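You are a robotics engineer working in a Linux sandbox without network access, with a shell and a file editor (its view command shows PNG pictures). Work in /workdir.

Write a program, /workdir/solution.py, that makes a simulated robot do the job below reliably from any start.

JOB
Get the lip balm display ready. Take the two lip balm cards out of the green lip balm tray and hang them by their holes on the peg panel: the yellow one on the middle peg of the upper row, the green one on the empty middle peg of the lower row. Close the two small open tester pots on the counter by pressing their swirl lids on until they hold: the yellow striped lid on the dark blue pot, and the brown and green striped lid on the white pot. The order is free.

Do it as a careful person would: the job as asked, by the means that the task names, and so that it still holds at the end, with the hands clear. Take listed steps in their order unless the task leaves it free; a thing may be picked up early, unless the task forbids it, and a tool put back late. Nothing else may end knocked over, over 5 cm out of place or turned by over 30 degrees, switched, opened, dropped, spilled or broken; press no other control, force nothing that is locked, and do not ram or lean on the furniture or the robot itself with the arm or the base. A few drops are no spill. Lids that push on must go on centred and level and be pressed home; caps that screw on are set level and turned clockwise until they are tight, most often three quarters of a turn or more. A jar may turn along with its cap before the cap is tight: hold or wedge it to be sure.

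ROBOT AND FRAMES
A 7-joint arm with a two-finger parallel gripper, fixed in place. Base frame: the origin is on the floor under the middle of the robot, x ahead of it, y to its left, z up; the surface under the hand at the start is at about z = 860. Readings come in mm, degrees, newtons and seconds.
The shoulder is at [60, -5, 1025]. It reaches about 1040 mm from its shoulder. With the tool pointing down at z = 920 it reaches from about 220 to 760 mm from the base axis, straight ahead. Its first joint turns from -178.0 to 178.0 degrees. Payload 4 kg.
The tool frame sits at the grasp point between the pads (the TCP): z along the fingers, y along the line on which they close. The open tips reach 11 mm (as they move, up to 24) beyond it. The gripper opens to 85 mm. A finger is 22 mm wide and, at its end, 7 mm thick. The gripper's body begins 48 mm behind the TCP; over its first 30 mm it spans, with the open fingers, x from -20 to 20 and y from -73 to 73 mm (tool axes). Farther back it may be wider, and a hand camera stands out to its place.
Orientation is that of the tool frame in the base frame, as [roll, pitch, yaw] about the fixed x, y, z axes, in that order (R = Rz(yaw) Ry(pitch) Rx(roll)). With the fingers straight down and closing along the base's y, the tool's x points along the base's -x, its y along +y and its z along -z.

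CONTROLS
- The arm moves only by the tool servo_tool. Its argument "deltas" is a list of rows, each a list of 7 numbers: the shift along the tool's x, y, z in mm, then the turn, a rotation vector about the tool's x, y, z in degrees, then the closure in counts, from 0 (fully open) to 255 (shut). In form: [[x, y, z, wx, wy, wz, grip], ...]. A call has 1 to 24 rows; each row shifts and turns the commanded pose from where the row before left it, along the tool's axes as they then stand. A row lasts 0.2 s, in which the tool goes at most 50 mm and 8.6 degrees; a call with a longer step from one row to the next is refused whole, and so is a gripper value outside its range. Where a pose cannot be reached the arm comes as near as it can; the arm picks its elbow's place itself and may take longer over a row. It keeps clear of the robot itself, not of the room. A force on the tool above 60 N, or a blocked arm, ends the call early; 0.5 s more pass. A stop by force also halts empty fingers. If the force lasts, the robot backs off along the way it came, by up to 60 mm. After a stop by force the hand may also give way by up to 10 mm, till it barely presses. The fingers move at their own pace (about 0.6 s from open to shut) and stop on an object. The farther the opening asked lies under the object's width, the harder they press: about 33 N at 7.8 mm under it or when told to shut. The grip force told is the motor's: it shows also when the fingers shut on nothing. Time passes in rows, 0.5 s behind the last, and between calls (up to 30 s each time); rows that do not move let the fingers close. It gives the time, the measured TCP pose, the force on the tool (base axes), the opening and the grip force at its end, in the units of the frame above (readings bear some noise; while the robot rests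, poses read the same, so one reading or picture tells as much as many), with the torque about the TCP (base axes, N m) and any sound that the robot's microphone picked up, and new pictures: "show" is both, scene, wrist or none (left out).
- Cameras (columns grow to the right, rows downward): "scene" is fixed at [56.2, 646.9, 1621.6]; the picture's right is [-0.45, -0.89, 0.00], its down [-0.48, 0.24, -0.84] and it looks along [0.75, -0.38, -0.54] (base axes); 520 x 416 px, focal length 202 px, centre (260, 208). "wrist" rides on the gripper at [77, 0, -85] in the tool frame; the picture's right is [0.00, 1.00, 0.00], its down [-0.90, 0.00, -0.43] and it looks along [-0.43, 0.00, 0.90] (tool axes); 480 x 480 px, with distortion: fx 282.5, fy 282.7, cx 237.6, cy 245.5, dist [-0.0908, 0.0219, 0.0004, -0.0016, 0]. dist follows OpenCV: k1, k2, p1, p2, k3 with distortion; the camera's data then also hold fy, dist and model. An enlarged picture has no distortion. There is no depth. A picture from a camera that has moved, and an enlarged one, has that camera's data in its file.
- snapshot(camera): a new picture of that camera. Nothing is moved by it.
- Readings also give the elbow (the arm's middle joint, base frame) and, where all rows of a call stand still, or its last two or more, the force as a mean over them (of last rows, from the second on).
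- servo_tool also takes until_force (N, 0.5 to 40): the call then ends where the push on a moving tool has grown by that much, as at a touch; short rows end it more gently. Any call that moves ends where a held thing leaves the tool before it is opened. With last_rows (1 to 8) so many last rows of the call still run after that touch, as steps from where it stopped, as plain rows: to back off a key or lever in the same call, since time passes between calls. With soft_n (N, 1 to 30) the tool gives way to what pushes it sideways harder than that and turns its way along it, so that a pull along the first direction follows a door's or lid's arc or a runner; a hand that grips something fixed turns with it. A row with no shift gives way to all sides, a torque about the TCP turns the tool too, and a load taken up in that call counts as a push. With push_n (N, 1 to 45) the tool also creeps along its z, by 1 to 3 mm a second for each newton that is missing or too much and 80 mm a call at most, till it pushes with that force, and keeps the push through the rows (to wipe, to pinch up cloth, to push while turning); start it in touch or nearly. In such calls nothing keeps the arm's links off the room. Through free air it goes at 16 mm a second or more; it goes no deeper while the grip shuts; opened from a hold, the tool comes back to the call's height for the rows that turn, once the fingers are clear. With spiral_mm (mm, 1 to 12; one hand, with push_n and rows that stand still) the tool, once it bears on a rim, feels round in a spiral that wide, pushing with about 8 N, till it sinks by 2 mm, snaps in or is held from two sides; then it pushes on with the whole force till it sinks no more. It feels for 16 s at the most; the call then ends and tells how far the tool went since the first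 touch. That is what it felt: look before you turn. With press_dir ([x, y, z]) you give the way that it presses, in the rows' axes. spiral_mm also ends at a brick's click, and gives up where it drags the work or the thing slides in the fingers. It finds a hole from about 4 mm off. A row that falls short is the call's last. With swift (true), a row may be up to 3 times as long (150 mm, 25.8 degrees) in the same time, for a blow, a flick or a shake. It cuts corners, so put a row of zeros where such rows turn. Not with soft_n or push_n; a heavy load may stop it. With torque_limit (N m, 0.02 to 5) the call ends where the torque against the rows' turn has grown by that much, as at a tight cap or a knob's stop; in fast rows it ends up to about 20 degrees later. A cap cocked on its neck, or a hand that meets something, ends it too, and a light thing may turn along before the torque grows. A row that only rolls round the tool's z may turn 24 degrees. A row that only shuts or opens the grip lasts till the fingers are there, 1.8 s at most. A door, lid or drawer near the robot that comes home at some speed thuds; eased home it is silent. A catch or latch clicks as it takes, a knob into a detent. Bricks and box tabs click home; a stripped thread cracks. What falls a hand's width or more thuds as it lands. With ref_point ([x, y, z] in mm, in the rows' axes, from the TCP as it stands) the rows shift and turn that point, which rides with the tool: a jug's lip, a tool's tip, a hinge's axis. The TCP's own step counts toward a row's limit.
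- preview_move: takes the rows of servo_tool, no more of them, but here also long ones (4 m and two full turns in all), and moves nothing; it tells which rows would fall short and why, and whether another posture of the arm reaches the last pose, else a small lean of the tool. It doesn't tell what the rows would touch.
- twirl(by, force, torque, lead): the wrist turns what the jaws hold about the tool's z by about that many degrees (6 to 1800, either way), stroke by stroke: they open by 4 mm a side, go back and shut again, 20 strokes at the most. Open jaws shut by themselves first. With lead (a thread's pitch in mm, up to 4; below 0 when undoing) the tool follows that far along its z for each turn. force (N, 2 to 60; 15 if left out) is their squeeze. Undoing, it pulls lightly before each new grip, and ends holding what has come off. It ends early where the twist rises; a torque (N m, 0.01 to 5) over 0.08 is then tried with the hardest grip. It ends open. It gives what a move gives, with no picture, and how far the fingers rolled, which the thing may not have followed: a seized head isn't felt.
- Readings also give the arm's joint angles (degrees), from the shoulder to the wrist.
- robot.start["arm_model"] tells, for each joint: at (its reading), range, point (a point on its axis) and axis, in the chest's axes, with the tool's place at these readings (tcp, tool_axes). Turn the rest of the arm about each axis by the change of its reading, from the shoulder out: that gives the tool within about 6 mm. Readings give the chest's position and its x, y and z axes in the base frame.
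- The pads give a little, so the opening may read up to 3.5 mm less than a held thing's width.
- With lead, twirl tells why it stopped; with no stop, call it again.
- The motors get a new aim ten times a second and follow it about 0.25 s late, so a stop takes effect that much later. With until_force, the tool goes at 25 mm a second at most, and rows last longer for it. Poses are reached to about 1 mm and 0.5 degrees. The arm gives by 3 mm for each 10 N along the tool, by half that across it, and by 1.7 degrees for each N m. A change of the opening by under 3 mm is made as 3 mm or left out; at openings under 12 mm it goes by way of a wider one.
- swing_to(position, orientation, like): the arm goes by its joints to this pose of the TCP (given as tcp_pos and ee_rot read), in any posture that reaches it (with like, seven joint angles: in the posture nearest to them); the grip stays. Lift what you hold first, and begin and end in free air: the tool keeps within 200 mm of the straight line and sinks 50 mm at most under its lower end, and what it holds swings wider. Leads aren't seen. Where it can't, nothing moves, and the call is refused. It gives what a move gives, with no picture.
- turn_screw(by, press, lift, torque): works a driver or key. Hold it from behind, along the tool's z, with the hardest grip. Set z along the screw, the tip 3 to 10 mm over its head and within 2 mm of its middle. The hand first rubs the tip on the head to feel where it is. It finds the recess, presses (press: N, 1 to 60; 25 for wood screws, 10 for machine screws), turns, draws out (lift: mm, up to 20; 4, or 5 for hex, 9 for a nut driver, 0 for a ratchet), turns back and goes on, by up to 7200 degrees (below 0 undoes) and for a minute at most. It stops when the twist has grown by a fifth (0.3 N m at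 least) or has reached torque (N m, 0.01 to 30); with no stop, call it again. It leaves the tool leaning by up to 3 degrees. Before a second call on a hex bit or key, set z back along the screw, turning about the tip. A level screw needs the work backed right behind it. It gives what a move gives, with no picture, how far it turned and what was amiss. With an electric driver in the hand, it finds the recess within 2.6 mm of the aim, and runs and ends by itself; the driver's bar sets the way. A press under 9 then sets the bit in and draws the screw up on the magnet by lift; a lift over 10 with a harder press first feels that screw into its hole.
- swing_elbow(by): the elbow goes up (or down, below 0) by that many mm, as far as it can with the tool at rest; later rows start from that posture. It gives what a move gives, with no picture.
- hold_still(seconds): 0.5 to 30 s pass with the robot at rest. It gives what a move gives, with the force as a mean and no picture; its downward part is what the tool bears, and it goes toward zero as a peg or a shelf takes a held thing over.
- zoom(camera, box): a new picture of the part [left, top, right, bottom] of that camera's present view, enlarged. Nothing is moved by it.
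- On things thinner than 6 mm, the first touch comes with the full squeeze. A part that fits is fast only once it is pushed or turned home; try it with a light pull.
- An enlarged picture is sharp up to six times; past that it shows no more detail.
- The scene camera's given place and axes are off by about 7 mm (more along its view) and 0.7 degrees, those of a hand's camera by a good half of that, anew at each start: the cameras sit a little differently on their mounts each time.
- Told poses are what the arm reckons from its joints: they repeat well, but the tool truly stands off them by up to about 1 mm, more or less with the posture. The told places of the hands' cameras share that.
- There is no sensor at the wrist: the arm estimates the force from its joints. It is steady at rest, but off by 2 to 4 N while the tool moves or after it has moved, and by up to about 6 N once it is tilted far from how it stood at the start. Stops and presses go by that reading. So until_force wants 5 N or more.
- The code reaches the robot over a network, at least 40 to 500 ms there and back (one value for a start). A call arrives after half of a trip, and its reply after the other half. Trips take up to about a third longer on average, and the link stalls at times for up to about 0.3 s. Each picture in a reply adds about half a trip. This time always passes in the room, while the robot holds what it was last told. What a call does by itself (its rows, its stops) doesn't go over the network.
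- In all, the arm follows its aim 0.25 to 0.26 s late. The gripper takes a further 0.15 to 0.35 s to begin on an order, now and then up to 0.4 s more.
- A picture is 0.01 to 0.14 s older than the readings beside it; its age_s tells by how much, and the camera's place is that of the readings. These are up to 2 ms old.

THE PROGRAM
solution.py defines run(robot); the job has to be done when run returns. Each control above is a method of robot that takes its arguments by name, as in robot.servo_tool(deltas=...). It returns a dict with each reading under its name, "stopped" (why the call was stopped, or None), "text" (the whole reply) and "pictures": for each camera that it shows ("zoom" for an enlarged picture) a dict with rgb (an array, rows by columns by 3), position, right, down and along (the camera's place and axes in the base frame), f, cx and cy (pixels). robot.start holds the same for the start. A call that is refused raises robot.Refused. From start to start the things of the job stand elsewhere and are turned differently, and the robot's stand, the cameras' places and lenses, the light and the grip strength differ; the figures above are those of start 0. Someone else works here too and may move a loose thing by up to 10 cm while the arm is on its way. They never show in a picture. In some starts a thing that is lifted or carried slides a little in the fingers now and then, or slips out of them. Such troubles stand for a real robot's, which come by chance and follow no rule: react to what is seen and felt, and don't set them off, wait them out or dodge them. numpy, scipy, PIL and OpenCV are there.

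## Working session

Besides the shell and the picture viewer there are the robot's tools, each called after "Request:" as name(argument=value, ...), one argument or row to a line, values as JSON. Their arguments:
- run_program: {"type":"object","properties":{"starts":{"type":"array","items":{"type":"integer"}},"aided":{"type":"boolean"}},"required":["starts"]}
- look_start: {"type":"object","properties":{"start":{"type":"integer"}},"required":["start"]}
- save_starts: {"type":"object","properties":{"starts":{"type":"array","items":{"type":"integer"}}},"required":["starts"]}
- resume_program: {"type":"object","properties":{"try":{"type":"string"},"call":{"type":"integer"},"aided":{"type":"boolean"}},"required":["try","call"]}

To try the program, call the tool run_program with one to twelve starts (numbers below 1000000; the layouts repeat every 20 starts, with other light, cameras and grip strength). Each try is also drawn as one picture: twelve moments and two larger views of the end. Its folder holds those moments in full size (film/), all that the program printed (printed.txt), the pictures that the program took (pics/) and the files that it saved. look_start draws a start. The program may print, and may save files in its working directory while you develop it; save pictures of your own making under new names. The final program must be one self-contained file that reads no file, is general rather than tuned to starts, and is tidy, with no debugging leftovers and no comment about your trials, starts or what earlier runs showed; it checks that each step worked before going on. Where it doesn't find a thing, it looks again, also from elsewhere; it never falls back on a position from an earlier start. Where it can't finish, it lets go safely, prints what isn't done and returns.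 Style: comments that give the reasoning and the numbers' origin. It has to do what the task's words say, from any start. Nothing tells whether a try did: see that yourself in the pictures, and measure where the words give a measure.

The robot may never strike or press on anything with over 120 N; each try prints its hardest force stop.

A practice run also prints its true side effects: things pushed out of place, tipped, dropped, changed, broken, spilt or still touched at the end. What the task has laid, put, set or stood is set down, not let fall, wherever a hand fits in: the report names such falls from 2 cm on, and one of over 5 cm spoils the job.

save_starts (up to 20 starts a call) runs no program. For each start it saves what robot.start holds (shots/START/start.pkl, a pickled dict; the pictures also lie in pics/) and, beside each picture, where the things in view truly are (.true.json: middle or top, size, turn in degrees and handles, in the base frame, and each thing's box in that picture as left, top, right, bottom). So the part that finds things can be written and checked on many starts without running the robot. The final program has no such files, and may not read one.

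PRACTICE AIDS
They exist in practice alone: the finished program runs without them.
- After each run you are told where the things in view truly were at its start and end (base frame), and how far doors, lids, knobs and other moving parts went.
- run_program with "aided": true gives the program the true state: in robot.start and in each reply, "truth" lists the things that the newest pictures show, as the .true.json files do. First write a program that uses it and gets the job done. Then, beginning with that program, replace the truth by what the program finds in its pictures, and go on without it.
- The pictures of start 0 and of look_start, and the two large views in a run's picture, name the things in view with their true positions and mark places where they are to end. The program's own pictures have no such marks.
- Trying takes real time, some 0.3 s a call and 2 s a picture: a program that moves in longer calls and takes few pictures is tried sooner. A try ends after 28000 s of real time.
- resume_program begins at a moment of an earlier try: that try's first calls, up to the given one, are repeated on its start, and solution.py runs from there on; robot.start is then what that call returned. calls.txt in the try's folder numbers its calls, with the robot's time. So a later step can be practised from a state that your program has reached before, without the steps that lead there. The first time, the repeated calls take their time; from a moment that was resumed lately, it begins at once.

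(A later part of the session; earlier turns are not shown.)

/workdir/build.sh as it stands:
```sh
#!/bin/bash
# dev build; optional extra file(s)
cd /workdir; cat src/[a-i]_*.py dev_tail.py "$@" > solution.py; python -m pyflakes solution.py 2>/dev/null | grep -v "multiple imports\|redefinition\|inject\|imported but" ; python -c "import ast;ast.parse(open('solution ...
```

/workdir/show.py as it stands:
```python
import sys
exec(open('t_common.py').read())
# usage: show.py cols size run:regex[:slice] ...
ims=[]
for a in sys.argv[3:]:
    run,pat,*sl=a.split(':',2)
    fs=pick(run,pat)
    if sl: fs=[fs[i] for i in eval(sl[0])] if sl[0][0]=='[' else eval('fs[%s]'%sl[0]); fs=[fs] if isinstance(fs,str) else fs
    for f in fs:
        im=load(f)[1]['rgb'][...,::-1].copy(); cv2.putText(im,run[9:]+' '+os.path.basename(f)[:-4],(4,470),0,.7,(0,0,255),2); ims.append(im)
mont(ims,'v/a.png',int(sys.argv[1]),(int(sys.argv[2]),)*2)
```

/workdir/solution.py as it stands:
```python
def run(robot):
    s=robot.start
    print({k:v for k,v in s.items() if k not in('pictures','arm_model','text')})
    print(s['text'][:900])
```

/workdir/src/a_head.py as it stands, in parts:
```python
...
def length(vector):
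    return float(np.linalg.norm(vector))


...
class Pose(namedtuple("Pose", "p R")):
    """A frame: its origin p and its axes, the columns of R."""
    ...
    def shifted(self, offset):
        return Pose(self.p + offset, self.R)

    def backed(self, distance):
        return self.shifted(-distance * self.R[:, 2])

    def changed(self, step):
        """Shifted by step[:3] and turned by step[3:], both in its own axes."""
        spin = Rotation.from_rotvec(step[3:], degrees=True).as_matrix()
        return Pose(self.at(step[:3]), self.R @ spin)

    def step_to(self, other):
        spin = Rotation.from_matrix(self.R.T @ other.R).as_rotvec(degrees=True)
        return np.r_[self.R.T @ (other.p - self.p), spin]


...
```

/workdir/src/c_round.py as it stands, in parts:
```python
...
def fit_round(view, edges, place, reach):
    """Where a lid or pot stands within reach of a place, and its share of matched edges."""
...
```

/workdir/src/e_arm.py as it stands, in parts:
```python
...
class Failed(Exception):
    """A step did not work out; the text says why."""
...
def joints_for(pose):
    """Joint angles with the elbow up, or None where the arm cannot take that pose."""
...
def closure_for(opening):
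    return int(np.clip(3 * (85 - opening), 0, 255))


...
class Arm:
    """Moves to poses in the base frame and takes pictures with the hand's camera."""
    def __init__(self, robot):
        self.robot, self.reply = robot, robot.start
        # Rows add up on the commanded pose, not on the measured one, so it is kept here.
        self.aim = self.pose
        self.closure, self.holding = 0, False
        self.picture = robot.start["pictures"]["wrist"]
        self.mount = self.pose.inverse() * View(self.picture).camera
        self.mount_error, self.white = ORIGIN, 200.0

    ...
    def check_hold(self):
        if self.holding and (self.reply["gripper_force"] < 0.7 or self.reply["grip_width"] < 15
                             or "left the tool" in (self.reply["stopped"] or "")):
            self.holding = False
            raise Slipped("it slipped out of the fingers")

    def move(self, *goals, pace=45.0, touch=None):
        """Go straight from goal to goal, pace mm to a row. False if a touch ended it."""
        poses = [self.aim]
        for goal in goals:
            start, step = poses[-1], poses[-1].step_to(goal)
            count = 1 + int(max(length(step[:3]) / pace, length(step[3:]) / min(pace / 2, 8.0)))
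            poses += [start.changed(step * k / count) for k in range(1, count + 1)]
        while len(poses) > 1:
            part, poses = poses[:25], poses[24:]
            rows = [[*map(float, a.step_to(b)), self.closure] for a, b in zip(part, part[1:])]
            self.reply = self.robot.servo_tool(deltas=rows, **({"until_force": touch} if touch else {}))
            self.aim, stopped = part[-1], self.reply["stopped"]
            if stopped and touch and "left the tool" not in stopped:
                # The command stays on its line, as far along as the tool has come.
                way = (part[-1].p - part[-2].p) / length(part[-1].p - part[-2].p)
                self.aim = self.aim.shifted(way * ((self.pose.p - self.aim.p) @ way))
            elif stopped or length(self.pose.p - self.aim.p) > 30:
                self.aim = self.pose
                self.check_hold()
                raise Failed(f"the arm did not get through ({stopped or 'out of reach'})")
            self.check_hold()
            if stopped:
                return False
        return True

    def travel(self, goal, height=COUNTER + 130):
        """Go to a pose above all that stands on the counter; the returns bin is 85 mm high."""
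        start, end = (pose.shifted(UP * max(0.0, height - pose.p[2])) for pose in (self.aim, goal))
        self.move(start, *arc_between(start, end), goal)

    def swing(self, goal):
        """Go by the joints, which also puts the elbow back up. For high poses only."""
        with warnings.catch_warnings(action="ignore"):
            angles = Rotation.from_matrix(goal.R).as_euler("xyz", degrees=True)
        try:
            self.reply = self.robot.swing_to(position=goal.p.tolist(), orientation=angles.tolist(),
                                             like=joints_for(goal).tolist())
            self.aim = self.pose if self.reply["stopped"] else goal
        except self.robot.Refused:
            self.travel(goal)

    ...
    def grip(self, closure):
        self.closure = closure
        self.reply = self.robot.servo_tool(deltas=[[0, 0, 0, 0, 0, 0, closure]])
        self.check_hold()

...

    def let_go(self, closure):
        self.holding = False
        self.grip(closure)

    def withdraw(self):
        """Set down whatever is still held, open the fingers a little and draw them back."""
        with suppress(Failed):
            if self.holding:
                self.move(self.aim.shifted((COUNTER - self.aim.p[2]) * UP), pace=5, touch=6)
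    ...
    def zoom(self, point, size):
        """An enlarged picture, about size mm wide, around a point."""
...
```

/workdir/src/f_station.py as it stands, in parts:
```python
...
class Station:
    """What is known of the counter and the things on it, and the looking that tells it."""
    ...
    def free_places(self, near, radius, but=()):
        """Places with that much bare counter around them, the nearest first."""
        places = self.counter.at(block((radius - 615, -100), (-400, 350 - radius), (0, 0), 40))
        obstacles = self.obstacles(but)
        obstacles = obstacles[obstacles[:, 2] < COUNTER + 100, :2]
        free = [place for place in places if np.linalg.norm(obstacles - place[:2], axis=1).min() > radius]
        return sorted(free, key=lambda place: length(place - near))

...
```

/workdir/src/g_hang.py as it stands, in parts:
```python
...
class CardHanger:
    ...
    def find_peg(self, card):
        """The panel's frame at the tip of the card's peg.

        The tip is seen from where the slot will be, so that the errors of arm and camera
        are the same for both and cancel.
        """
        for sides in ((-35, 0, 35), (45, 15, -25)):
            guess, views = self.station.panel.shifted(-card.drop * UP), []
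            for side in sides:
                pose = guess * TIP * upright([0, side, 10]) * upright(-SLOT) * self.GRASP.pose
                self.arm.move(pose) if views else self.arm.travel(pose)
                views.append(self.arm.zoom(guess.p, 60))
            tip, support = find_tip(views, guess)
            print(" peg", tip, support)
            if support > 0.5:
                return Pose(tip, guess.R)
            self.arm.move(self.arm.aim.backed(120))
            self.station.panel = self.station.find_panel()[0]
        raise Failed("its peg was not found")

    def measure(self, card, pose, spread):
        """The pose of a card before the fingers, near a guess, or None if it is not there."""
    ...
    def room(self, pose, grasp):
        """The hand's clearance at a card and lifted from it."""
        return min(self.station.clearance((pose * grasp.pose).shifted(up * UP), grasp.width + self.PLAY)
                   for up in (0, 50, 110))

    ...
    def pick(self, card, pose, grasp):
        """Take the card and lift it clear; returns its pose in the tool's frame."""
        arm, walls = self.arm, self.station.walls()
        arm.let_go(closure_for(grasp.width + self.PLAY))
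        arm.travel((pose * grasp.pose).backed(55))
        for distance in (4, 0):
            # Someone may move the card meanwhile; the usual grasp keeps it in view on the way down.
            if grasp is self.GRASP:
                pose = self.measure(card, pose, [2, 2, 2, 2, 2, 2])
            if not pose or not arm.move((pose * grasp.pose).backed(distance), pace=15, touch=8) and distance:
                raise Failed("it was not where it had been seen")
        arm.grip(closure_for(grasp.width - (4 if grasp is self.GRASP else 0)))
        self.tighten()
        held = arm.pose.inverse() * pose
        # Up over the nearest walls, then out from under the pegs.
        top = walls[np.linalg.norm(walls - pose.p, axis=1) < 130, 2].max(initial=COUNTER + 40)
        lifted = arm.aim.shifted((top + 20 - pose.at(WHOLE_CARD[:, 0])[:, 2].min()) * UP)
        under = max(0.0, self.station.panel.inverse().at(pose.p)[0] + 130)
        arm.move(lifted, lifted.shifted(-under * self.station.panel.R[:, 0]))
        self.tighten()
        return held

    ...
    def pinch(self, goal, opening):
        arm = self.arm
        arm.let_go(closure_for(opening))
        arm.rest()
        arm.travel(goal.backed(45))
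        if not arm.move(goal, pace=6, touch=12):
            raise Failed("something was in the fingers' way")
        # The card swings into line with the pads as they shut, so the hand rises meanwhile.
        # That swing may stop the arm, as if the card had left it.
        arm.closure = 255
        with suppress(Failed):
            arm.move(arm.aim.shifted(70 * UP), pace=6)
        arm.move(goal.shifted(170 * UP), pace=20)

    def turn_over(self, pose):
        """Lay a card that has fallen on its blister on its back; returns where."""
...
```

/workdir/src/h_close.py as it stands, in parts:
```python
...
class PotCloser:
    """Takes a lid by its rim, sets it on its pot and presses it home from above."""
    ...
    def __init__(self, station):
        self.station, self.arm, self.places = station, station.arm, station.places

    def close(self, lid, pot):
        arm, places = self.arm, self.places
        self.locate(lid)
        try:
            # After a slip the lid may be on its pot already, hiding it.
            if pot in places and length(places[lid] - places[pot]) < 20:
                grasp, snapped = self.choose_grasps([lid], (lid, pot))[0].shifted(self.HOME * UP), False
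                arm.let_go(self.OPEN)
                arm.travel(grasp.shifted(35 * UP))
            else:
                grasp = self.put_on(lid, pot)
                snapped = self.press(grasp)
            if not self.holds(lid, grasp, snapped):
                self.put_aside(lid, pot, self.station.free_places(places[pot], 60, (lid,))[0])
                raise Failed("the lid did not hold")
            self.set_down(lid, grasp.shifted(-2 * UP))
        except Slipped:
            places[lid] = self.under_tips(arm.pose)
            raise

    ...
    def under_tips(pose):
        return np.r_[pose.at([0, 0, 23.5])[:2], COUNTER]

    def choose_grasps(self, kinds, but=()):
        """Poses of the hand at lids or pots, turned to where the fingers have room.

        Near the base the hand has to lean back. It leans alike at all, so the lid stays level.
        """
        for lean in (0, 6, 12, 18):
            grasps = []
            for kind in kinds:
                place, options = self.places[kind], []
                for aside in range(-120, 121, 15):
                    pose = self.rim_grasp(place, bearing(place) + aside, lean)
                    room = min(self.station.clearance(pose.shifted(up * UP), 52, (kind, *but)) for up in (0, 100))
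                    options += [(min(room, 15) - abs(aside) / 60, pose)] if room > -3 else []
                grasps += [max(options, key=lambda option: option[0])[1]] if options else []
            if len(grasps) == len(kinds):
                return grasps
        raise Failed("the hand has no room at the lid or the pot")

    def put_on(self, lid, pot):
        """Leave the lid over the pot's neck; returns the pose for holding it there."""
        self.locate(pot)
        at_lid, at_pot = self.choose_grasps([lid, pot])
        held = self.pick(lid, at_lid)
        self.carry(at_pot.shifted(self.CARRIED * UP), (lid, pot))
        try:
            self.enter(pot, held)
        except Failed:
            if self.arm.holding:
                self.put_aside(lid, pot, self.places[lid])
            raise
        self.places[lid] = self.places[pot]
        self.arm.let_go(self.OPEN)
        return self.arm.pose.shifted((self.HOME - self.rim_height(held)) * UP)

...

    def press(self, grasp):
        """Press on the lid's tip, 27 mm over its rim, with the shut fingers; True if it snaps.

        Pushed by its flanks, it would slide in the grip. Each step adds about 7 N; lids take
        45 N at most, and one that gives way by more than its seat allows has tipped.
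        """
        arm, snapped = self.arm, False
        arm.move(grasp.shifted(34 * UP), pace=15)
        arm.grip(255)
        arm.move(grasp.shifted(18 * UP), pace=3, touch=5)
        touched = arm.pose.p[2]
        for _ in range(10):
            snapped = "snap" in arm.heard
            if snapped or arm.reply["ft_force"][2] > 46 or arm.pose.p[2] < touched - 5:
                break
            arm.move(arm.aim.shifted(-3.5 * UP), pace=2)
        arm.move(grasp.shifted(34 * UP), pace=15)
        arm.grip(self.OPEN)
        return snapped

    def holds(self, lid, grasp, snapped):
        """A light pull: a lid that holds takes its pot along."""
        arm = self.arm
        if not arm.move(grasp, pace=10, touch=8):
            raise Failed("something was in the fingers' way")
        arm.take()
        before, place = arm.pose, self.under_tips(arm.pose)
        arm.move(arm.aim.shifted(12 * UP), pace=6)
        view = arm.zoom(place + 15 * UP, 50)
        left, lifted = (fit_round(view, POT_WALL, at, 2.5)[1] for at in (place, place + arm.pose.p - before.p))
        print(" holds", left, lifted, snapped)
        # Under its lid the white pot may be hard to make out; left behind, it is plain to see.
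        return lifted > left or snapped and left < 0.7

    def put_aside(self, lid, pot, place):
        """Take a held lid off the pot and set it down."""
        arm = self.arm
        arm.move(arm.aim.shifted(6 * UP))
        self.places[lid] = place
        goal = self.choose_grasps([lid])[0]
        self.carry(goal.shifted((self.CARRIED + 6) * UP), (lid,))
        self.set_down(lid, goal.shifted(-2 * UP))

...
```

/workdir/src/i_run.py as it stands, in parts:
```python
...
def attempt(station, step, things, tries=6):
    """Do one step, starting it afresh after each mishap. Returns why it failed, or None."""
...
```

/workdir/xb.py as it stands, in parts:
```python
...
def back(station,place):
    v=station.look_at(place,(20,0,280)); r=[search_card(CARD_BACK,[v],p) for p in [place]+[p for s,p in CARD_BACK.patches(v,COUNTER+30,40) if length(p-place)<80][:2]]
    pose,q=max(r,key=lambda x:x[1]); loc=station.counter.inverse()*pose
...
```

```bash
cd /workdir && python - <<'E'
p='src/e_arm.py'; s=open(p).read()
old=s[s.index("            self.aim, stopped = part[-1], self.reply[\"stopped\"]"):s.index("                self.aim = self.pose\n                self.check_hold()")]
new='''            self.aim, stopped = part[-1], self.reply["stopped"]
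            lack = self.pose.step_to(self.aim)
            if stopped and touch and "left the tool" not in stopped:
                # The command stays on its line, as far along as the tool has come.
                way = part[0].step_to(part[-1])
                share = part[0].step_to(self.pose)[:3] @ way[:3] / (way[:3] @ way[:3])
                self.aim = part[0].changed(share * way)
            elif stopped or length(lack[:3]) > 30 or length(lack[3:]) > 5 or "short by" in self.reply["text"]:
'''
s=s.replace(old,new)
s=s.replace('''    def swing(self, goal):
        """Go by the joints, which also puts the elbow back up. For high poses only."""''','''    def swing(self, goal, like=None):
        """Go by the joints, as a rule into the posture with the elbow up. For free air only."""''')
s=s.replace("like=joints_for(goal).tolist())","like=like or joints_for(goal).tolist())")
s=s.replace('''        with suppress(Failed):
            self.move(self.aim.backed(60), pace=25)
''','''        with suppress(Failed):
            self.move(self.aim.backed(60), pace=25)
            # After a stop the commanded pose is only roughly known; this sets it outright.
            self.swing(self.pose, self.reply["joint angles"])
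''')
open(p,'w').write(s)
p='src/g_hang.py'; s=open(p).read()
old=s[s.index("            if grasp is self.GRASP:\n                pose = self.measure"):s.index("        arm.grip(closure_for(grasp.width - (4")]
new='''            expected = pose
            if grasp is self.GRASP:
                pose = self.measure(card, pose, [2, 2, 2, 2, 2, 2])
            if not pose or length(expected.step_to(pose)) > 10:
                raise Failed("it was not where it had been seen")
            if not arm.move((pose * grasp.pose).backed(distance), pace=15, touch=8) and distance:
                raise Failed("something was in the fingers' way")
'''
s=s.replace(old,new).replace("if support > 0.5:\n                return Pose(tip","if support > 0.55:\n                return Pose(tip")
open(p,'w').write(s)
E
grep -n "short by\|text" src/e_arm.py; grep -B1 -A2 SHORT runs/0[345]*/log.txt | cut -c1-170 | grep "SHORT\| look_at servo\| pick servo" | grep -v "_run" | head -5
cat > x14.py <<'E'
def _run(robot):
    robot.start=dict(robot.start,pictures=robot.servo_tool(deltas=[[0]*6+[255]],show='wrist')['pictures']) ; arm=Arm(robot); arm.closure=255
    print(robot.start['tcp_pos'],robot.start['ft_force'],robot.start['stopped'])
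    c=PotCloser.__new__(PotCloser); c.arm=arm; place=c.under_tips(arm.pose)
    def hook(n,k):
        if n=='servo_tool':
            arm.zoom(place+20*UP,60); T=SPY.T
            print(' T',[(T[x].get('centre'),T[x].get('tilt')) for x in ('mint swirl lid','mint lip balm tester') if x in T])
    robot.hook=hook
    arm.let_go(c.OPEN); grasp=arm.pose.shifted((895.6-arm.pose.p[2])*UP)
    print(c.press(grasp)); hook('servo_tool',0)
E
./build.sh x14.py
```

```text
6:    """A step did not work out; the text says why."""
138:            elif stopped or length(lack[:3]) > 30 or length(lack[3:]) > 5 or "short by" in self.reply["text"]:
runs/031_start100/log.txt:  120 look_at servo t203.0 p[676.6, 314.5, 1090.5] r[-179.9, -28.3, 27.1] F[-1.4, -0.6, 1.3] w84.9 g0.1 q[175, -53, 95, 61, 69, 79, -31]   SHORT
runs/031_start100/log.txt-  122 look_at servo t206.1 p[304.0, 299.4, 1089.2] r[179.8, -28.2, 50.6] F[-0.8, 0.9, 1.1] w84.9 g0.1 q[150, -38, 55, 114, 53, 73, -55]   
runs/031_start100/log.txt:  133 look_at servo t222.1 p[666.5, 269.0, 1094.4] r[165.4, -26.1, 32.4] F[-1.2, -0.6, 1.7] w84.9 g0.0 q[175, -52, 93, 66, 79, 88, -33]   SHORT
runs/031_start100/log.txt:  135 withdraw servo t224.0 p[643.1, 265.7, 1138.5] r[165.4, -26.3, 32.5] F[-1.2, 0.2, 0.9] w84.9 g0.0 q[175, -45, 95, 64, 73, 89, -31]   SHORT
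runs/031_start100/log.txt-  136 look_at servo t227.6 p[756.7, 153.6, 1000.5] r[-178.9, -29.2, 11.9] F[-3.4, -0.2, 2.4] w84.9 g0.1 q[159, -60, 97, 69, 76, 70, -38]   
```

Request:
resume_program(
  try="056_start215",
  call=118,
  aided=true,
)

```text
start 215: the program ran to its end; ended at 236 s after 28 calls; force stops 0; side effects: none; picture: runs/059_start215/film.png
truly, at the start (base frame, mm): lemon lip balm middle [430.0, 337.0, 880.0], turned -89.0 degrees; upper middle peg top [868.0, 160.0, 1360.0], turned -90.0 degrees; mint lip balm middle [430.0, 235.0, 880.0], turned -89.0 degrees; lower middle peg top [845.0, 160.0, 1180.0], turned -90.0 degrees; lemon lip balm tester middle [288.0, 225.0, 866.0], turned -114.0 degrees; mint lip balm tester middle [313.0, 83.0, 866.0], turned -154.0 degrees; price checker switch middle [456.0, -112.0, 899.0], turned to 12.0 degrees (shut -12.0, open 12.0); mint swirl lid middle [310.0, 0.0, 873.0], turned -90.0 degrees; void key middle [456.0, -190.0, 898.0], slid to -0.0 (shut 0.0, open 3.0); clear key middle [456.0, -250.0, 898.0], slid to -0.0 (shut 0.0, open 3.0); lip balm tray middle [430.0, 230.0, 890.0], turned -90.0 degrees; returns bin middle [660.0, 60.0, 902.0], turned -90.0 degrees
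truly, at the end (base frame, mm): lemon lip balm middle [832.0, 160.0, 1307.0], turned -91.0 degrees; upper middle peg top [868.0, 160.0, 1360.0], turned -90.0 degrees; mint lip balm middle [840.0, 160.0, 1127.0], turned -91.0 degrees; lower middle peg top [845.0, 160.0, 1180.0], turned -90.0 degrees; lemon lip balm tester middle [288.0, 226.0, 866.0], turned -114.0 degrees; mint lip balm tester middle [305.0, 80.0, 866.0], turned -153.0 degrees; mint swirl lid middle [322.0, 68.0, 880.0], turned -62.0 degrees; lemon swirl lid middle [288.0, 226.0, 883.0], turned -59.0 degrees; lip balm tray middle [430.0, 230.0, 890.0], turned -90.0 degrees; top stock chest drawer middle [494.0, 290.0, 744.0], slid to 0.0 (shut 0.0, open 615.0); returns bin middle [660.0, 60.0, 902.0], turned -90.0 degrees; second stock chest drawer middle [494.0, 290.0, 608.0], slid to 0.0 (shut 0.0, open 615.0)
truly, parts that move: price checker switch turns from -12 (shut) to 12 (open) degrees: 12 at the start, 12 to 12 on the way, 12 at the end; void key slides from 0 (shut) to 3 (open) mm: -0 at the start, -0 to -0 on the way, -0 at the end; clear key slides from 0 (shut) to 3 (open) mm: -0 at the start, -0 to -0 on the way, -0 at the end; label printer lid turns from 0 (shut) to 110 (open) degrees: -0 at the start, -0 to -0 on the way, -0 at the end; top stock chest drawer slides from 0 (shut) to 615 (open) mm: 0 at the start, 0 to 0 on the way, 0 at the end; second stock chest drawer slides from 0 (shut) to 615 (open) mm: 0 at the start, 0 to 0 on the way, 0 at the end; third stock chest drawer slides from 0 (shut) to 615 (open) mm: 0 at the start, 0 to 0 on the way, 0 at the end; left counter cupboard door turns from 0 (shut) to 108 (open) degrees: 0 at the start, 0 to 0 on the way, 0 at the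 end
[312.0, 82.5, 896.2] [0.4, 1.2, 0.8] stopped in row 5: the force on the tool changed by as much as was asked; the commanded pose now lies on the row's line, as far along as the tool got
False
 calls 28 t 234.9
```

```bash
cd /workdir && grep -v "zoom$" runs/059_start215/log.txt | cut -c1-170 | sed 's/ q\[[^]]*\]//'; python show.py 5 300 "059_start215:hook:[1,2,4,5,6,7,8,9,10,11]"; grep -h "^ tap" runs/0[345]*/log.txt | awk '{print $2}' | sort -n | uniq -c | awk '{printf "%s×%s ",$2,$1}'
```

```text
  1 _run servo t209.0 p[312.1, 82.6, 896.3] r[179.9, 0.0, 33.3] F[0.3, 1.0, 0.7] w32.5 g37.1   
  1 _run servo_tool
[312.0, 82.5, 896.2] [0.4, 1.2, 0.8] stopped in row 5: the force on the tool changed by as much as was asked; the commanded pose now lies on the row's line, as far along 
 T [([313.0, 83.0, 884.0], 0), ([313.0, 83.0, 866.0], 0)]
  3 _run servo t211.4 p[312.1, 82.6, 896.3] r[179.9, 0.0, 33.3] F[0.2, 1.0, 1.0] w52.0 g0.1   
 T [([323.0, 70.0, 881.0], 32), ([313.0, 83.0, 866.0], 0)]
  5 press servo t213.4 p[311.2, 82.4, 929.5] r[179.9, -0.1, 33.3] F[0.9, -0.4, -0.4] w52.0 g0.0   
 T [([323.0, 69.0, 880.0], 34), ([313.0, 83.0, 866.0], 0)]
  7 press servo t215.6 p[311.4, 82.5, 929.4] r[179.9, 0.0, 33.3] F[0.7, -0.5, 0.0] w0.0 g24.4   
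 T [([323.0, 69.0, 880.0], 34), ([313.0, 83.0, 866.0], 0)]
  9 press servo t218.2 p[312.0, 82.5, 913.1] r[179.9, 0.0, 33.3] F[0.9, 0.1, 0.8] w0.0 g24.8   
 T [([323.0, 69.0, 880.0], 34), ([313.0, 83.0, 866.0], 0)]
  11 press servo t220.0 p[312.5, 82.0, 910.8] r[179.9, -0.1, 33.2] F[1.7, 0.3, 5.7] w0.0 g26.7   
 T [([321.0, 70.0, 884.0], 13), ([314.0, 82.0, 866.0], 0)]
  13 press servo t221.8 p[311.9, 82.6, 909.8] r[179.8, -0.1, 33.3] F[1.8, 0.0, 9.0] w0.0 g26.6   
 T [([322.0, 70.0, 884.0], 13), ([314.0, 82.0, 866.0], 0)]
  15 press servo t223.6 p[312.5, 82.7, 909.5] r[179.6, -0.3, 33.3] F[2.2, 0.0, 16.1] w0.0 g27.3   
 T [([323.0, 70.0, 884.0], 13), ([314.0, 82.0, 866.0], 0)]
  17 press servo t225.4 p[313.8, 82.6, 908.9] r[179.5, -0.4, 33.2] F[1.7, -0.7, 23.7] w0.0 g26.6   
 T [([324.0, 70.0, 884.0], 12), ([314.0, 82.0, 866.0], 0)]
  19 press servo t227.2 p[314.8, 82.6, 908.6] r[179.3, -0.6, 33.2] F[2.6, -0.9, 31.0] w0.0 g26.6   
 T [([325.0, 70.0, 883.0], 12), ([314.0, 82.0, 866.0], 0)]
  21 press servo t228.9 p[316.0, 82.9, 908.4] r[179.1, -0.6, 33.2] F[2.0, -1.4, 37.9] w0.0 g27.0   
 T [([326.0, 70.0, 883.0], 12), ([314.0, 82.0, 866.0], 0)]
  23 press servo t230.7 p[317.5, 83.9, 907.8] r[179.1, -0.9, 33.3] F[2.6, 0.6, 45.0] w0.0 g27.1   
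 T [([328.0, 71.0, 882.0], 12), ([314.0, 82.0, 866.0], 0)]
  25 press servo t232.7 p[310.8, 82.5, 930.3] r[179.9, -0.1, 33.2] F[1.5, 0.3, -1.0] w0.0 g25.2   
 T [([322.0, 68.0, 880.0], 29), ([305.0, 80.0, 866.0], 0)]
  27 press servo t234.9 p[311.0, 82.6, 930.0] r[179.9, 0.0, 33.3] F[1.5, 0.3, -1.2] w52.0 g0.1   
False
 T [([322.0, 68.0, 880.0], 29), ([305.0, 80.0, 866.0], 0)]
10.3×2 10.4×3 10.6×1 10.7×1 10.9×2 11.3×1 11.4×1 11.8×1 11.9×1 12.0×1 12.9×1 14.2×1 14.3×2 14.4×4 14.5×3 14.6×1 
```

View /workdir/v/a.png

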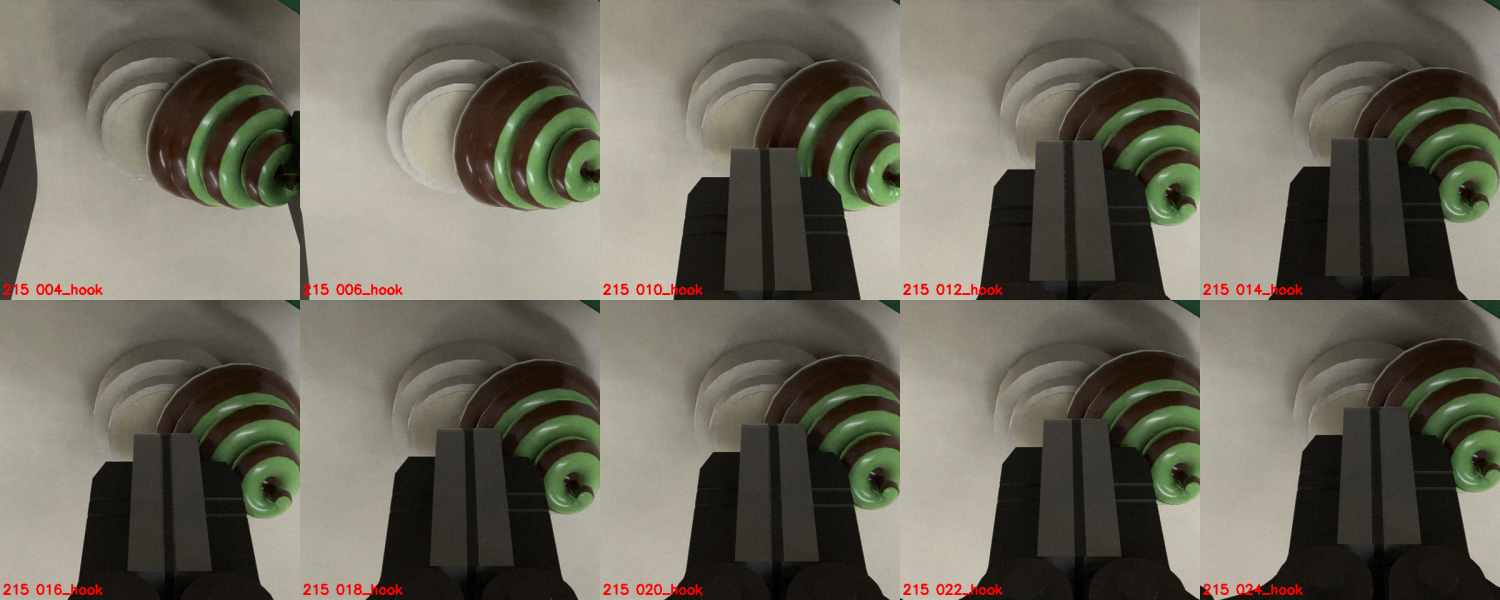

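```bash
cd /workdir && for r in 057_start215 057_start217; do grep -A9 -B1 "^ tap 1[01]" runs/$r/log.txt | cut -c1-140 | sed 's/ q\[[^]]*\]//; s/stopped in row.*/STOP/; s/ r\[[^]]*\]//'; done; cat > x14.py <<'E'
def _run(robot):
    robot.start=dict(robot.start,pictures=robot.servo_tool(deltas=[[0]*6+[255]],show='wrist')['pictures']) ; arm=Arm(robot); arm.closure=255
    c=PotCloser.__new__(PotCloser); c.arm=arm; place=c.under_tips(arm.pose)
    def hook(n,k):
        if n=='servo_tool':
            arm.zoom(place+20*UP,60); T=SPY.T
            print(' T',[(T[x].get('centre'),T[x].get('tilt')) for x in ('mint swirl lid','mint lip balm tester') if x in T])
    robot.hook=hook
    arm.let_go(closure_for(30)); arm.let_go(closure_for(33)); arm.let_go(closure_for(36))
    arm.let_go(c.OPEN); grasp=arm.pose.shifted((895.6-arm.pose.p[2])*UP)
    print(c.press(grasp)); hook('servo_tool',0)
E
./build.sh x14.py
```

```text
  82 enter servo t153.8 p[288.7, 224.6, 898.0] F[1.6, -1.6, 2.0] w31.5 g35.7 stopped 
 tap 10.4 [0. 0. 0.] [0.3 0.2 0. ]
  83 put_on servo t155.2 p[288.7, 224.6, 898.0] F[0.3, -1.7, 0.7] w52.5 g0.0   
  84 press servo t156.7 p[288.2, 224.2, 931.5] F[1.0, -1.2, -1.2] w52.5 g0.1   
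  85 press servo t158.6 p[288.2, 224.3, 931.2] F[1.1, -1.2, -1.3] w0.0 g29.7   
  86 press servo t160.5 p[288.6, 225.2, 921.5] F[1.3, -0.2, 2.2] w0.0 g26.6 stopped in
  87 press servo t161.8 p[288.7, 225.1, 921.3] F[0.6, 0.0, 8.1] w0.0 g26.9   
  88 press servo t163.1 p[289.3, 225.4, 921.2] F[-0.9, -1.9, 18.1] w0.0 g27.0   
  89 press servo t164.3 p[289.6, 225.5, 919.9] F[-3.5, -3.0, 25.0] w0.0 g26.8  HEARD s
  90 press servo t165.6 p[288.4, 224.7, 931.5] F[1.1, 0.6, -1.7] w0.0 g29.7   
  91 press servo t167.2 p[288.3, 224.8, 931.3] F[1.2, 0.6, -1.7] w51.5 g0.1   
--
  117 enter servo t211.1 p[313.0, 82.8, 896.5] F[1.6, -0.6, 2.8] w32.5 g37.0 stopped in ro
 tap 10.3 [0. 0. 0.] [ 0.1 -0.2  0. ]
  118 put_on servo t212.6 p[313.0, 82.7, 896.5] F[1.8, -0.6, 1.5] w52.0 g0.1   
  119 press servo t214.0 p[313.1, 82.8, 929.9] F[1.2, 0.6, -1.8] w52.0 g0.0   
  120 press servo t215.7 p[313.0, 82.8, 929.5] F[1.3, 0.6, -1.6] w0.0 g24.3   
  121 press servo t217.5 p[312.8, 82.8, 921.4] F[0.0, 0.4, 2.2] w0.0 g27.0 STOP
  122 press servo t218.8 p[313.3, 82.9, 921.2] F[-0.2, -0.5, 9.9] w0.0 g26.7   
  123 press servo t220.0 p[314.0, 83.3, 921.0] F[-0.8, -0.8, 20.0] w0.0 g27.5   
  124 press servo t221.2 p[315.0, 83.6, 920.2] F[-1.2, -1.3, 24.8] w0.0 g26.9   
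  125 press servo t222.5 p[314.8, 83.5, 919.7] F[-3.3, -1.7, 31.9] w0.0 g26.6  HEARD snap 
  126 press servo t223.8 p[312.8, 83.2, 930.5] F[1.1, 0.5, -1.2] w0.0 g25.3   
  82 enter servo t144.9 p[282.9, 218.0, 896.8] F[-0.6, 0.1, 2.1] w31.4 g33.6 stopped in
 tap 10.3 [0. 0. 0.] [0.1 0.1 0. ]
  83 put_on servo t146.1 p[282.8, 217.9, 896.8] F[-0.8, -0.2, 1.8] w52.5 g0.0   
  84 press servo t147.3 p[283.0, 217.5, 929.9] F[-1.1, -0.7, -0.5] w52.5 g0.0   
  85 press servo t148.6 p[283.0, 217.5, 929.7] F[-1.2, -0.7, -0.5] w0.0 g26.9   
  86 press servo t150.3 p[282.7, 218.1, 921.1] F[0.3, 0.8, 1.3] w0.0 g26.9 stopped in ro
  87 press servo t151.2 p[282.8, 218.2, 920.9] F[-0.3, 0.0, 7.6] w0.0 g24.1   
  88 press servo t152.2 p[283.0, 218.3, 920.7] F[-0.7, -0.4, 15.2] w0.0 g23.8   
  89 press servo t153.2 p[283.5, 218.4, 919.3] F[-2.1, -1.5, 22.7] w0.0 g23.9  HEARD sn
  90 press servo t154.1 p[282.7, 217.3, 929.4] F[0.6, -0.5, -1.4] w0.0 g26.8   
  91 press servo t155.5 p[283.0, 217.3, 929.6] F[0.5, -0.6, -1.3] w51.4 g0.1   
--
  117 enter servo t191.9 p[359.2, 29.5, 897.7] F[-0.6, -0.4, 2.0] w31.8 g33.2 stopped i
 tap 10.7 [0. 0. 0.] [-0.1 -0.4 -0. ]
  118 put_on servo t193.1 p[359.2, 29.5, 897.7] F[-0.8, -0.4, 1.8] w51.1 g0.1   
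  119 press servo t194.3 p[359.8, 28.9, 930.1] F[0.4, -1.2, -0.1] w51.1 g0.0   
  120 press servo t195.8 p[359.7, 28.9, 930.3] F[0.0, -1.2, 0.1] w0.0 g26.3   
  121 press servo t197.5 p[359.5, 28.3, 921.0] F[-0.7, -0.7, 3.6] w0.0 g26.5 stopped in 
  122 press servo t198.5 p[360.1, 28.3, 920.8] F[-1.6, -0.6, 10.0] w0.0 g24.5   
  123 press servo t199.4 p[360.6, 28.5, 920.5] F[-2.4, -0.6, 19.6] w0.0 g23.8   
  124 press servo t200.4 p[360.9, 28.5, 919.4] F[-3.8, -0.6, 25.2] w0.0 g23.9  HEARD sn
  125 press servo t201.4 p[359.5, 28.7, 930.9] F[-0.1, -0.2, -0.4] w0.0 g25.9   
  126 press servo t202.7 p[359.5, 28.7, 930.8] F[-0.2, -0.1, -0.3] w51.4 g0.0   
```

Request:
resume_program(
  try="056_start215",
  call=118,
  aided=true,
)

```text
start 215: the program ran to its end; ended at 236 s after 28 calls; force stops 0; side effects: none; picture: runs/060_start215/film.png
truly, at the start (base frame, mm): lemon lip balm middle [430.0, 337.0, 880.0], turned -89.0 degrees; upper middle peg top [868.0, 160.0, 1360.0], turned -90.0 degrees; mint lip balm middle [430.0, 235.0, 880.0], turned -89.0 degrees; lower middle peg top [845.0, 160.0, 1180.0], turned -90.0 degrees; lemon lip balm tester middle [288.0, 225.0, 866.0], turned -114.0 degrees; mint lip balm tester middle [313.0, 83.0, 866.0], turned -154.0 degrees; price checker switch middle [456.0, -112.0, 899.0], turned to 12.0 degrees (shut -12.0, open 12.0); mint swirl lid middle [310.0, 0.0, 873.0], turned -90.0 degrees; void key middle [456.0, -190.0, 898.0], slid to -0.0 (shut 0.0, open 3.0); clear key middle [456.0, -250.0, 898.0], slid to -0.0 (shut 0.0, open 3.0); lip balm tray middle [430.0, 230.0, 890.0], turned -90.0 degrees; returns bin middle [660.0, 60.0, 902.0], turned -90.0 degrees
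truly, at the end (base frame, mm): lemon lip balm middle [832.0, 160.0, 1307.0], turned -91.0 degrees; upper middle peg top [868.0, 160.0, 1360.0], turned -90.0 degrees; mint lip balm middle [840.0, 160.0, 1127.0], turned -91.0 degrees; lower middle peg top [845.0, 160.0, 1180.0], turned -90.0 degrees; lemon lip balm tester middle [288.0, 226.0, 866.0], turned -114.0 degrees; mint lip balm tester middle [314.0, 84.0, 866.0], turned -155.0 degrees; mint swirl lid middle [314.0, 84.0, 883.0], turned -57.0 degrees; lemon swirl lid middle [288.0, 226.0, 883.0], turned -59.0 degrees; lip balm tray middle [430.0, 230.0, 890.0], turned -90.0 degrees; top stock chest drawer middle [494.0, 290.0, 744.0], slid to 0.0 (shut 0.0, open 615.0); returns bin middle [660.0, 60.0, 902.0], turned -90.0 degrees; second stock chest drawer middle [494.0, 290.0, 608.0], slid to 0.0 (shut 0.0, open 615.0)
truly, parts that move: price checker switch turns from -12 (shut) to 12 (open) degrees: 12 at the start, 12 to 12 on the way, 12 at the end; void key slides from 0 (shut) to 3 (open) mm: -0 at the start, -0 to -0 on the way, -0 at the end; clear key slides from 0 (shut) to 3 (open) mm: -0 at the start, -0 to -0 on the way, -0 at the end; top stock chest drawer slides from 0 (shut) to 615 (open) mm: 0 at the start, 0 to 0 on the way, 0 at the end; second stock chest drawer slides from 0 (shut) to 615 (open) mm: 0 at the start, 0 to 0 on the way, 0 at the end
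True
 calls 28 t 235.3
```

```bash
cd /workdir && grep -v "zoom$" runs/060_start215/log.txt | cut -c1-170 | sed 's/ q\[[^]]*\]//' | head -24
```

```text
  1 _run servo t209.0 p[312.1, 82.6, 896.3] r[179.9, 0.0, 33.3] F[0.3, 1.0, 0.7] w32.5 g37.1   
  1 _run servo_tool
 T [([313.0, 83.0, 884.0], 0), ([313.0, 83.0, 866.0], 0)]
  3 _run servo t211.3 p[312.1, 82.6, 896.3] r[179.9, 0.0, 33.3] F[0.3, 1.1, 0.8] w32.5 g18.9   
 T [([313.0, 83.0, 884.0], 0), ([313.0, 83.0, 866.0], 0)]
  5 _run servo t213.4 p[312.1, 82.6, 896.3] r[179.9, 0.0, 33.3] F[0.4, 0.6, 0.7] w32.8 g0.0   
 T [([313.0, 84.0, 884.0], 0), ([314.0, 83.0, 866.0], 0)]
  7 _run servo t215.5 p[312.1, 82.6, 896.3] r[179.9, 0.0, 33.3] F[0.2, 0.6, 0.7] w35.5 g0.1   
 T [([313.0, 84.0, 884.0], 0), ([314.0, 83.0, 866.0], 0)]
  9 _run servo t217.5 p[312.1, 82.6, 896.3] r[179.9, 0.0, 33.3] F[0.4, 0.6, 0.9] w51.5 g0.1   
 T [([313.0, 84.0, 884.0], 0), ([314.0, 83.0, 866.0], 0)]
  11 press servo t219.5 p[311.1, 82.4, 929.5] r[179.8, -0.1, 33.3] F[1.9, 1.0, -0.7] w51.5 g0.1   
 T [([313.0, 84.0, 884.0], 0), ([314.0, 83.0, 866.0], 0)]
  13 press servo t221.7 p[311.2, 82.5, 929.5] r[179.9, 0.0, 33.3] F[1.8, 0.9, -0.8] w0.0 g28.0   
 T [([313.0, 84.0, 884.0], 0), ([314.0, 83.0, 866.0], 0)]
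  15 press servo t224.1 p[311.9, 82.7, 921.4] r[179.9, 0.0, 33.3] F[1.4, -0.2, 1.4] w0.0 g26.6 stopped in row 5: the force on the tool change
 T [([313.0, 84.0, 884.0], 0), ([314.0, 83.0, 866.0], 0)]
  17 press servo t225.9 p[312.4, 82.8, 921.2] r[179.8, -0.1, 33.3] F[0.3, -0.8, 8.0] w0.0 g26.8   
 T [([314.0, 84.0, 884.0], 0), ([314.0, 83.0, 866.0], 0)]
  19 press servo t227.7 p[312.8, 82.9, 921.0] r[179.7, -0.4, 33.3] F[-0.5, -1.4, 18.0] w0.0 g26.7   
 T [([314.0, 84.0, 884.0], 0), ([314.0, 84.0, 866.0], 0)]
  21 press servo t229.5 p[314.1, 83.3, 920.5] r[179.7, -0.5, 33.3] F[-2.1, -1.5, 25.4] w0.0 g26.5   
 T [([315.0, 84.0, 883.0], 2), ([314.0, 84.0, 866.0], 0)]
  23 press servo t231.3 p[313.6, 83.2, 920.0] r[179.6, -0.6, 33.3] F[-2.2, -2.8, 30.1] w0.0 g26.8  HEARD snap 
```

```bash
cd /workdir && grep -h "^ holds" runs/0[2345]*/log.txt | awk '{printf "%.2f/%.2f/%s ",$2,$3,substr($4,1,1)}' | fold -w 200; echo; grep -h "^ enter" runs/0[345]*/log.txt | head -8; grep -v "^ " runs/057_start207/log.txt; grep -n -B12 -A3 "slid in" runs/057_start207/log.txt | cut -c1-150 | sed 's/ q\[[^]]*\]//; s/stopped in row.*/STOP/'
```

```text
0.50/0.84/ 0.42/0.89/ 0.51/0.83/ 0.39/0.86/ 0.49/0.96/ 0.49/0.94/ 0.44/0.85/ 0.40/0.93/ 0.58/0.93/ 0.49/0.94/ 0.47/0.90/ 0.49/0.89/ 0.51/0.94/ 0.44/0.92/ 0.56/0.91/ 0.61/0.98/ 0.57/0.88/ 0.49/0.97/ 0.
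54/0.98/ 0.53/0.32/ 0.39/0.93/ 0.49/0.96/ 0.51/0.91/ 0.60/0.97/ 0.46/0.95/ 0.54/0.88/ 0.56/0.94/ 0.54/0.92/ 0.47/0.48/ 0.57/0.88/T 0.42/0.97/T 0.45/0.95/T 0.49/0.98/T 0.49/0.86/T 0.46/0.51/T 0.58/0.94
/T 0.43/0.55/T 0.58/0.94/T 0.54/0.97/T 0.43/0.85/T 0.58/0.38/T 0.60/0.94/T 0.44/0.50/T 0.50/0.97/T 0.36/0.92/T 0.55/0.98/T 0.49/0.53/T 0.57/0.97/T 0.52/0.97/T 
 enter [0.4 0.2 0. ] 0.84 [320.1  -2.7 860. ] 0.96
 enter [ 1. -0.  0.] 0.91 [294.6 -70.8 860. ] 0.96
 enter [0.  0.6 0. ] 0.93 [239.7 363.7 860. ] 0.88
 enter [ 0.3 -0.3  0. ] 0.91 [395.7 139.1 860. ] 0.82
 enter [-0.1  0.2  0. ] 0.84 [484.  -31.8 860. ] 0.88
 enter [-0.2 -0.2  0. ] 0.91 [ 403.5 -120.4  860. ] 0.84
 enter [-0.4  0.7  0. ] 0.66 [334.4 326.7 860. ] 0.89
 enter [-0.1  0.7  0. ] 0.74 [334.6 326.9 860. ] 0.93
Done: hang the yellow card.
green card: its peg was not found
Done: hang the green card.
Done: close the dark blue pot.
brown and green lid: the lid slid in the fingers
Done: close the white pot.
276-  199 enter servo t276.6 p[335.5, 116.5, 902.8] r[-179.9, 0.0, 23.3] F[1.4, -1.9, -0.3] w32.3 g43.5   
277-  200 enter servo t277.6 p[335.4, 117.6, 902.7] r[-179.9, 0.0, 23.3] F[-0.4, -2.1, -0.8] w32.3 g44.0   
278-  201 enter servo t279.1 p[335.7, 117.5, 899.6] r[-179.9, 0.0, 23.3] F[1.4, -2.6, -0.5] w32.3 g43.6 STOP
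279- tap 12.9 [0. 0. 0.] [-0.1  0.   0. ]
280-  202 enter zoom
281- enter [2.6 0.6 0. ] 0.57 [334.5 117.  860. ] 0.93
282-  203 put_aside servo t280.1 p[335.7, 117.6, 905.8] r[-179.9, -0.1, 23.3] F[1.0, -1.0, -0.9] w32.3 g43.8   
283- carry 0
284-  204 carry servo t281.9 p[309.8, 0.9, 910.5] r[-180.0, -0.1, 0.3] F[2.9, -1.1, 0.1] w32.3 g43.4   
285-  205 set_down servo t284.2 p[310.0, 0.8, 886.9] r[-180.0, 0.0, 0.4] F[0.8, -1.2, 0.2] w32.3 g43.2 STOP
286-  206 set_down servo t285.4 p[310.0, 0.8, 886.8] r[-180.0, 0.0, 0.4] F[1.3, -1.5, -0.1] w51.9 g0.1   
287-  207 set_down servo t286.7 p[309.7, 1.2, 947.2] r[-180.0, -0.1, 0.4] F[0.7, 0.0, -1.1] w51.9 g0.0   
288:brown and green lid: the lid slid in the fingers
289-  208 withdraw servo t287.7 p[309.8, 1.2, 946.9] r[-180.0, -0.1, 0.4] F[0.7, -0.5, -1.3] w62.0 g0.0   
290-  209 withdraw servo t288.9 p[310.0, 1.0, 1007.0] r[-180.0, -0.2, 0.4] F[2.3, -1.4, -2.9] w62.0 g0.0   
291-  210 look_at servo t292.9 p[305.5, 0.7, 1000.5] r[-179.9, -18.6, 0.0] F[0.0, -1.3, -1.5] w62.0 g0.0   
```

```bash
cd /workdir && python - <<'E'
p='src/e_arm.py'; s=open(p).read()
s=s.replace('''    def let_go(self, closure):
        self.holding = False
        self.grip(closure)
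''','''    def let_go(self, closure):
        """A hard grip is eased in steps; sprung open at once, it can flick a lid away."""
        self.holding, width = False, self.reply["grip_width"]
        if self.reply["gripper_force"] > 18 and width > 15:
            for wider in (-2.5, 0.5, 3.5):
                self.grip(closure_for(width + wider))
        self.grip(closure)
''')
open(p,'w').write(s)

p='src/h_close.py'; s=open(p).read()
s=s.replace('''        self.station, self.arm, self.places = station, station.arm, station.places
''','''        self.station, self.arm, self.places = station, station.arm, station.places
        self.snapped = {}
''')
old=s[s.index("            # After a slip the lid may be on its pot already"):s.index("                self.put_aside(lid, pot, self.station.free_places")]
new='''            # After a slip the lid may sit or lean on its pot, hiding it.
            if pot in places and length(places[lid] - places[pot]) < 31:
                grasp = self.hover_over_pot(lid, pot)
            else:
                grasp = self.put_on(lid, pot)
                self.snapped[lid] = self.press(pot, grasp)
            if not self.holds(lid, grasp):
                self.snapped[lid] = False
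'''
s=s.replace(old,new)
s=s.replace("self.put_aside(lid, pot, self.station.free_places(places[pot], 60, (lid,))[0])","self.put_aside(lid, self.station.free_places(places[pot], 60, (lid,))[0])")
s=s.replace("self.put_aside(lid, pot, self.places[lid])","self.put_aside(lid, self.places[lid])").replace("def put_aside(self, lid, pot, place):","def put_aside(self, lid, place):")
s=s.replace('''    def choose_grasps(self, kinds, but=()):
        """Poses of the hand at lids or pots, turned to where the fingers have room.

        Near the base the hand has to lean back. It leans alike at all, so the lid stays level.
''','''    def choose_grasps(self, kinds, but=(), slant=(0, 0, 0)):
        """Poses of the hand at lids or pots, turned to where the fingers have room.

        Near the base the hand has to lean back. It leans alike at all, so the lid stays level.
        A lid that slants off its pot is taken across that direction.
''')
s=s.replace('''                    options += [(min(room, 15) - abs(aside) / 60, pose)] if room > -3 else []
''','''                    worth = min(room, 15) - abs(aside) / 60 - abs(pose.R[:, 1] @ slant)
                    options += [(worth, pose)] if room > -3 else []
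''')
s=s.replace('''    def put_on(self, lid, pot):''','''    def hover_over_pot(self, lid, pot):
        """Go over a lid that lies on its pot; returns the pose for taking it."""
        slant = self.places[lid] - self.places[pot]
        grasp = self.choose_grasps([lid], (lid, pot), slant)[0]
        # Half off the pot, its edge is down on the counter, and the fingers pass beside the pot.
        grasp = grasp.shifted(0.15 * slant if length(slant) > 15 else self.HOME * UP)
        self.arm.let_go(self.OPEN)
        self.arm.travel(grasp.shifted(40 * UP))
        return grasp

    def put_on(self, lid, pot):''')
s=s.replace("    def press(self, grasp):","    def press(self, pot, grasp):")
s=s.replace('''        arm.move(grasp.shifted(34 * UP), pace=15)
        arm.grip(255)
''','''        arm.move(grasp.shifted(34 * UP), pace=15)
        seat = self.places[pot] + (self.HOME + 1) * UP
        rim, support = fit_round(arm.zoom(seat + 10 * UP, 50), LID_EDGES, seat, 4)
        print(" seated", rim - seat, round(support, 2))
        if support < 0.45 or length(rim - seat) > 3:
            raise Failed("the lid did not stay on the pot")
        arm.grip(255)
''')
s=s.replace("    def holds(self, lid, grasp, snapped):","    def holds(self, lid, grasp):")
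s=s.replace('print(" holds", left, lifted, snapped)','print(" holds", left, lifted, self.snapped.get(lid))')
s=s.replace("        return lifted > left or snapped and left < 0.7","        return lifted > max(left, 0.75) or self.snapped.get(lid) and left < 0.7")
open(p,'w').write(s)
E
cat > x15.py <<'E'
# lid drop loop: lets the lid go at random moments while it is held
DROPS=3
def _run(robot):
    arm=Arm(robot); station=Station(arm); closer=PotCloser(station)
    rng=np.random.default_rng(int(abs(robot.start['pictures']['wrist']['rgb'].sum()))%100000); left=[0]; name=['','']; when=['']
    def hook(n,k):
        st=[f.name for f in traceback.extract_stack()]
        if n=='servo_tool' and left[0]>0 and arm.holding and when[0] in st and 'put_aside' not in st and 'grip' not in st and 'withdraw' not in st:
            rows=k['deltas']; i=int(rng.integers(0,len(rows))) if when[0]!='carry' or rng.random()<.4 else max(0,len(rows)-int(rng.integers(1,4))); left[0]-=1
            rows=rows[:i]+[[*r[:6],120] for r in rows[i:i+4]]
            print('DROP',when[0],'row',i,'of',len(k['deltas'])); when[0]=rng.choice(['carry','carry','enter'])
            return dict(k,deltas=rows[:22]+[[0]*6+[120]]*2) if 'until_force' not in k else dict(k,deltas=rows)
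    robot.hook=hook
    ck=Arm.check_hold
    lo=PotCloser.locate
    def locate(self,kind):
        try: lo(self,kind)
        finally:
            l,p=[SPY.T.get(x) for x in name]
            if kind.is_lid and l and p: print('LIES',np.round(np.subtract(l['centre'],p['centre'])),'tilt',l['tilt'],p['tilt'],'found',kind in self.places and (self.places[kind]-l['centre'])[:2])
    PotCloser.locate=locate
    for lid,pot,nm in ((YELLOW_LID,BLUE_POT,'lemon'),(GREEN_LID,WHITE_POT,'mint')):
        left[0]=DROPS; name[:]=nm+' swirl lid',nm+' lip balm tester'; when[0]='carry'
        print('RESULT',lid.name,attempt(station,closer.close,(lid,pot),tries=10),'drops',DROPS-left[0])
E
./build.sh x15.py
```

```text
(no output)
```

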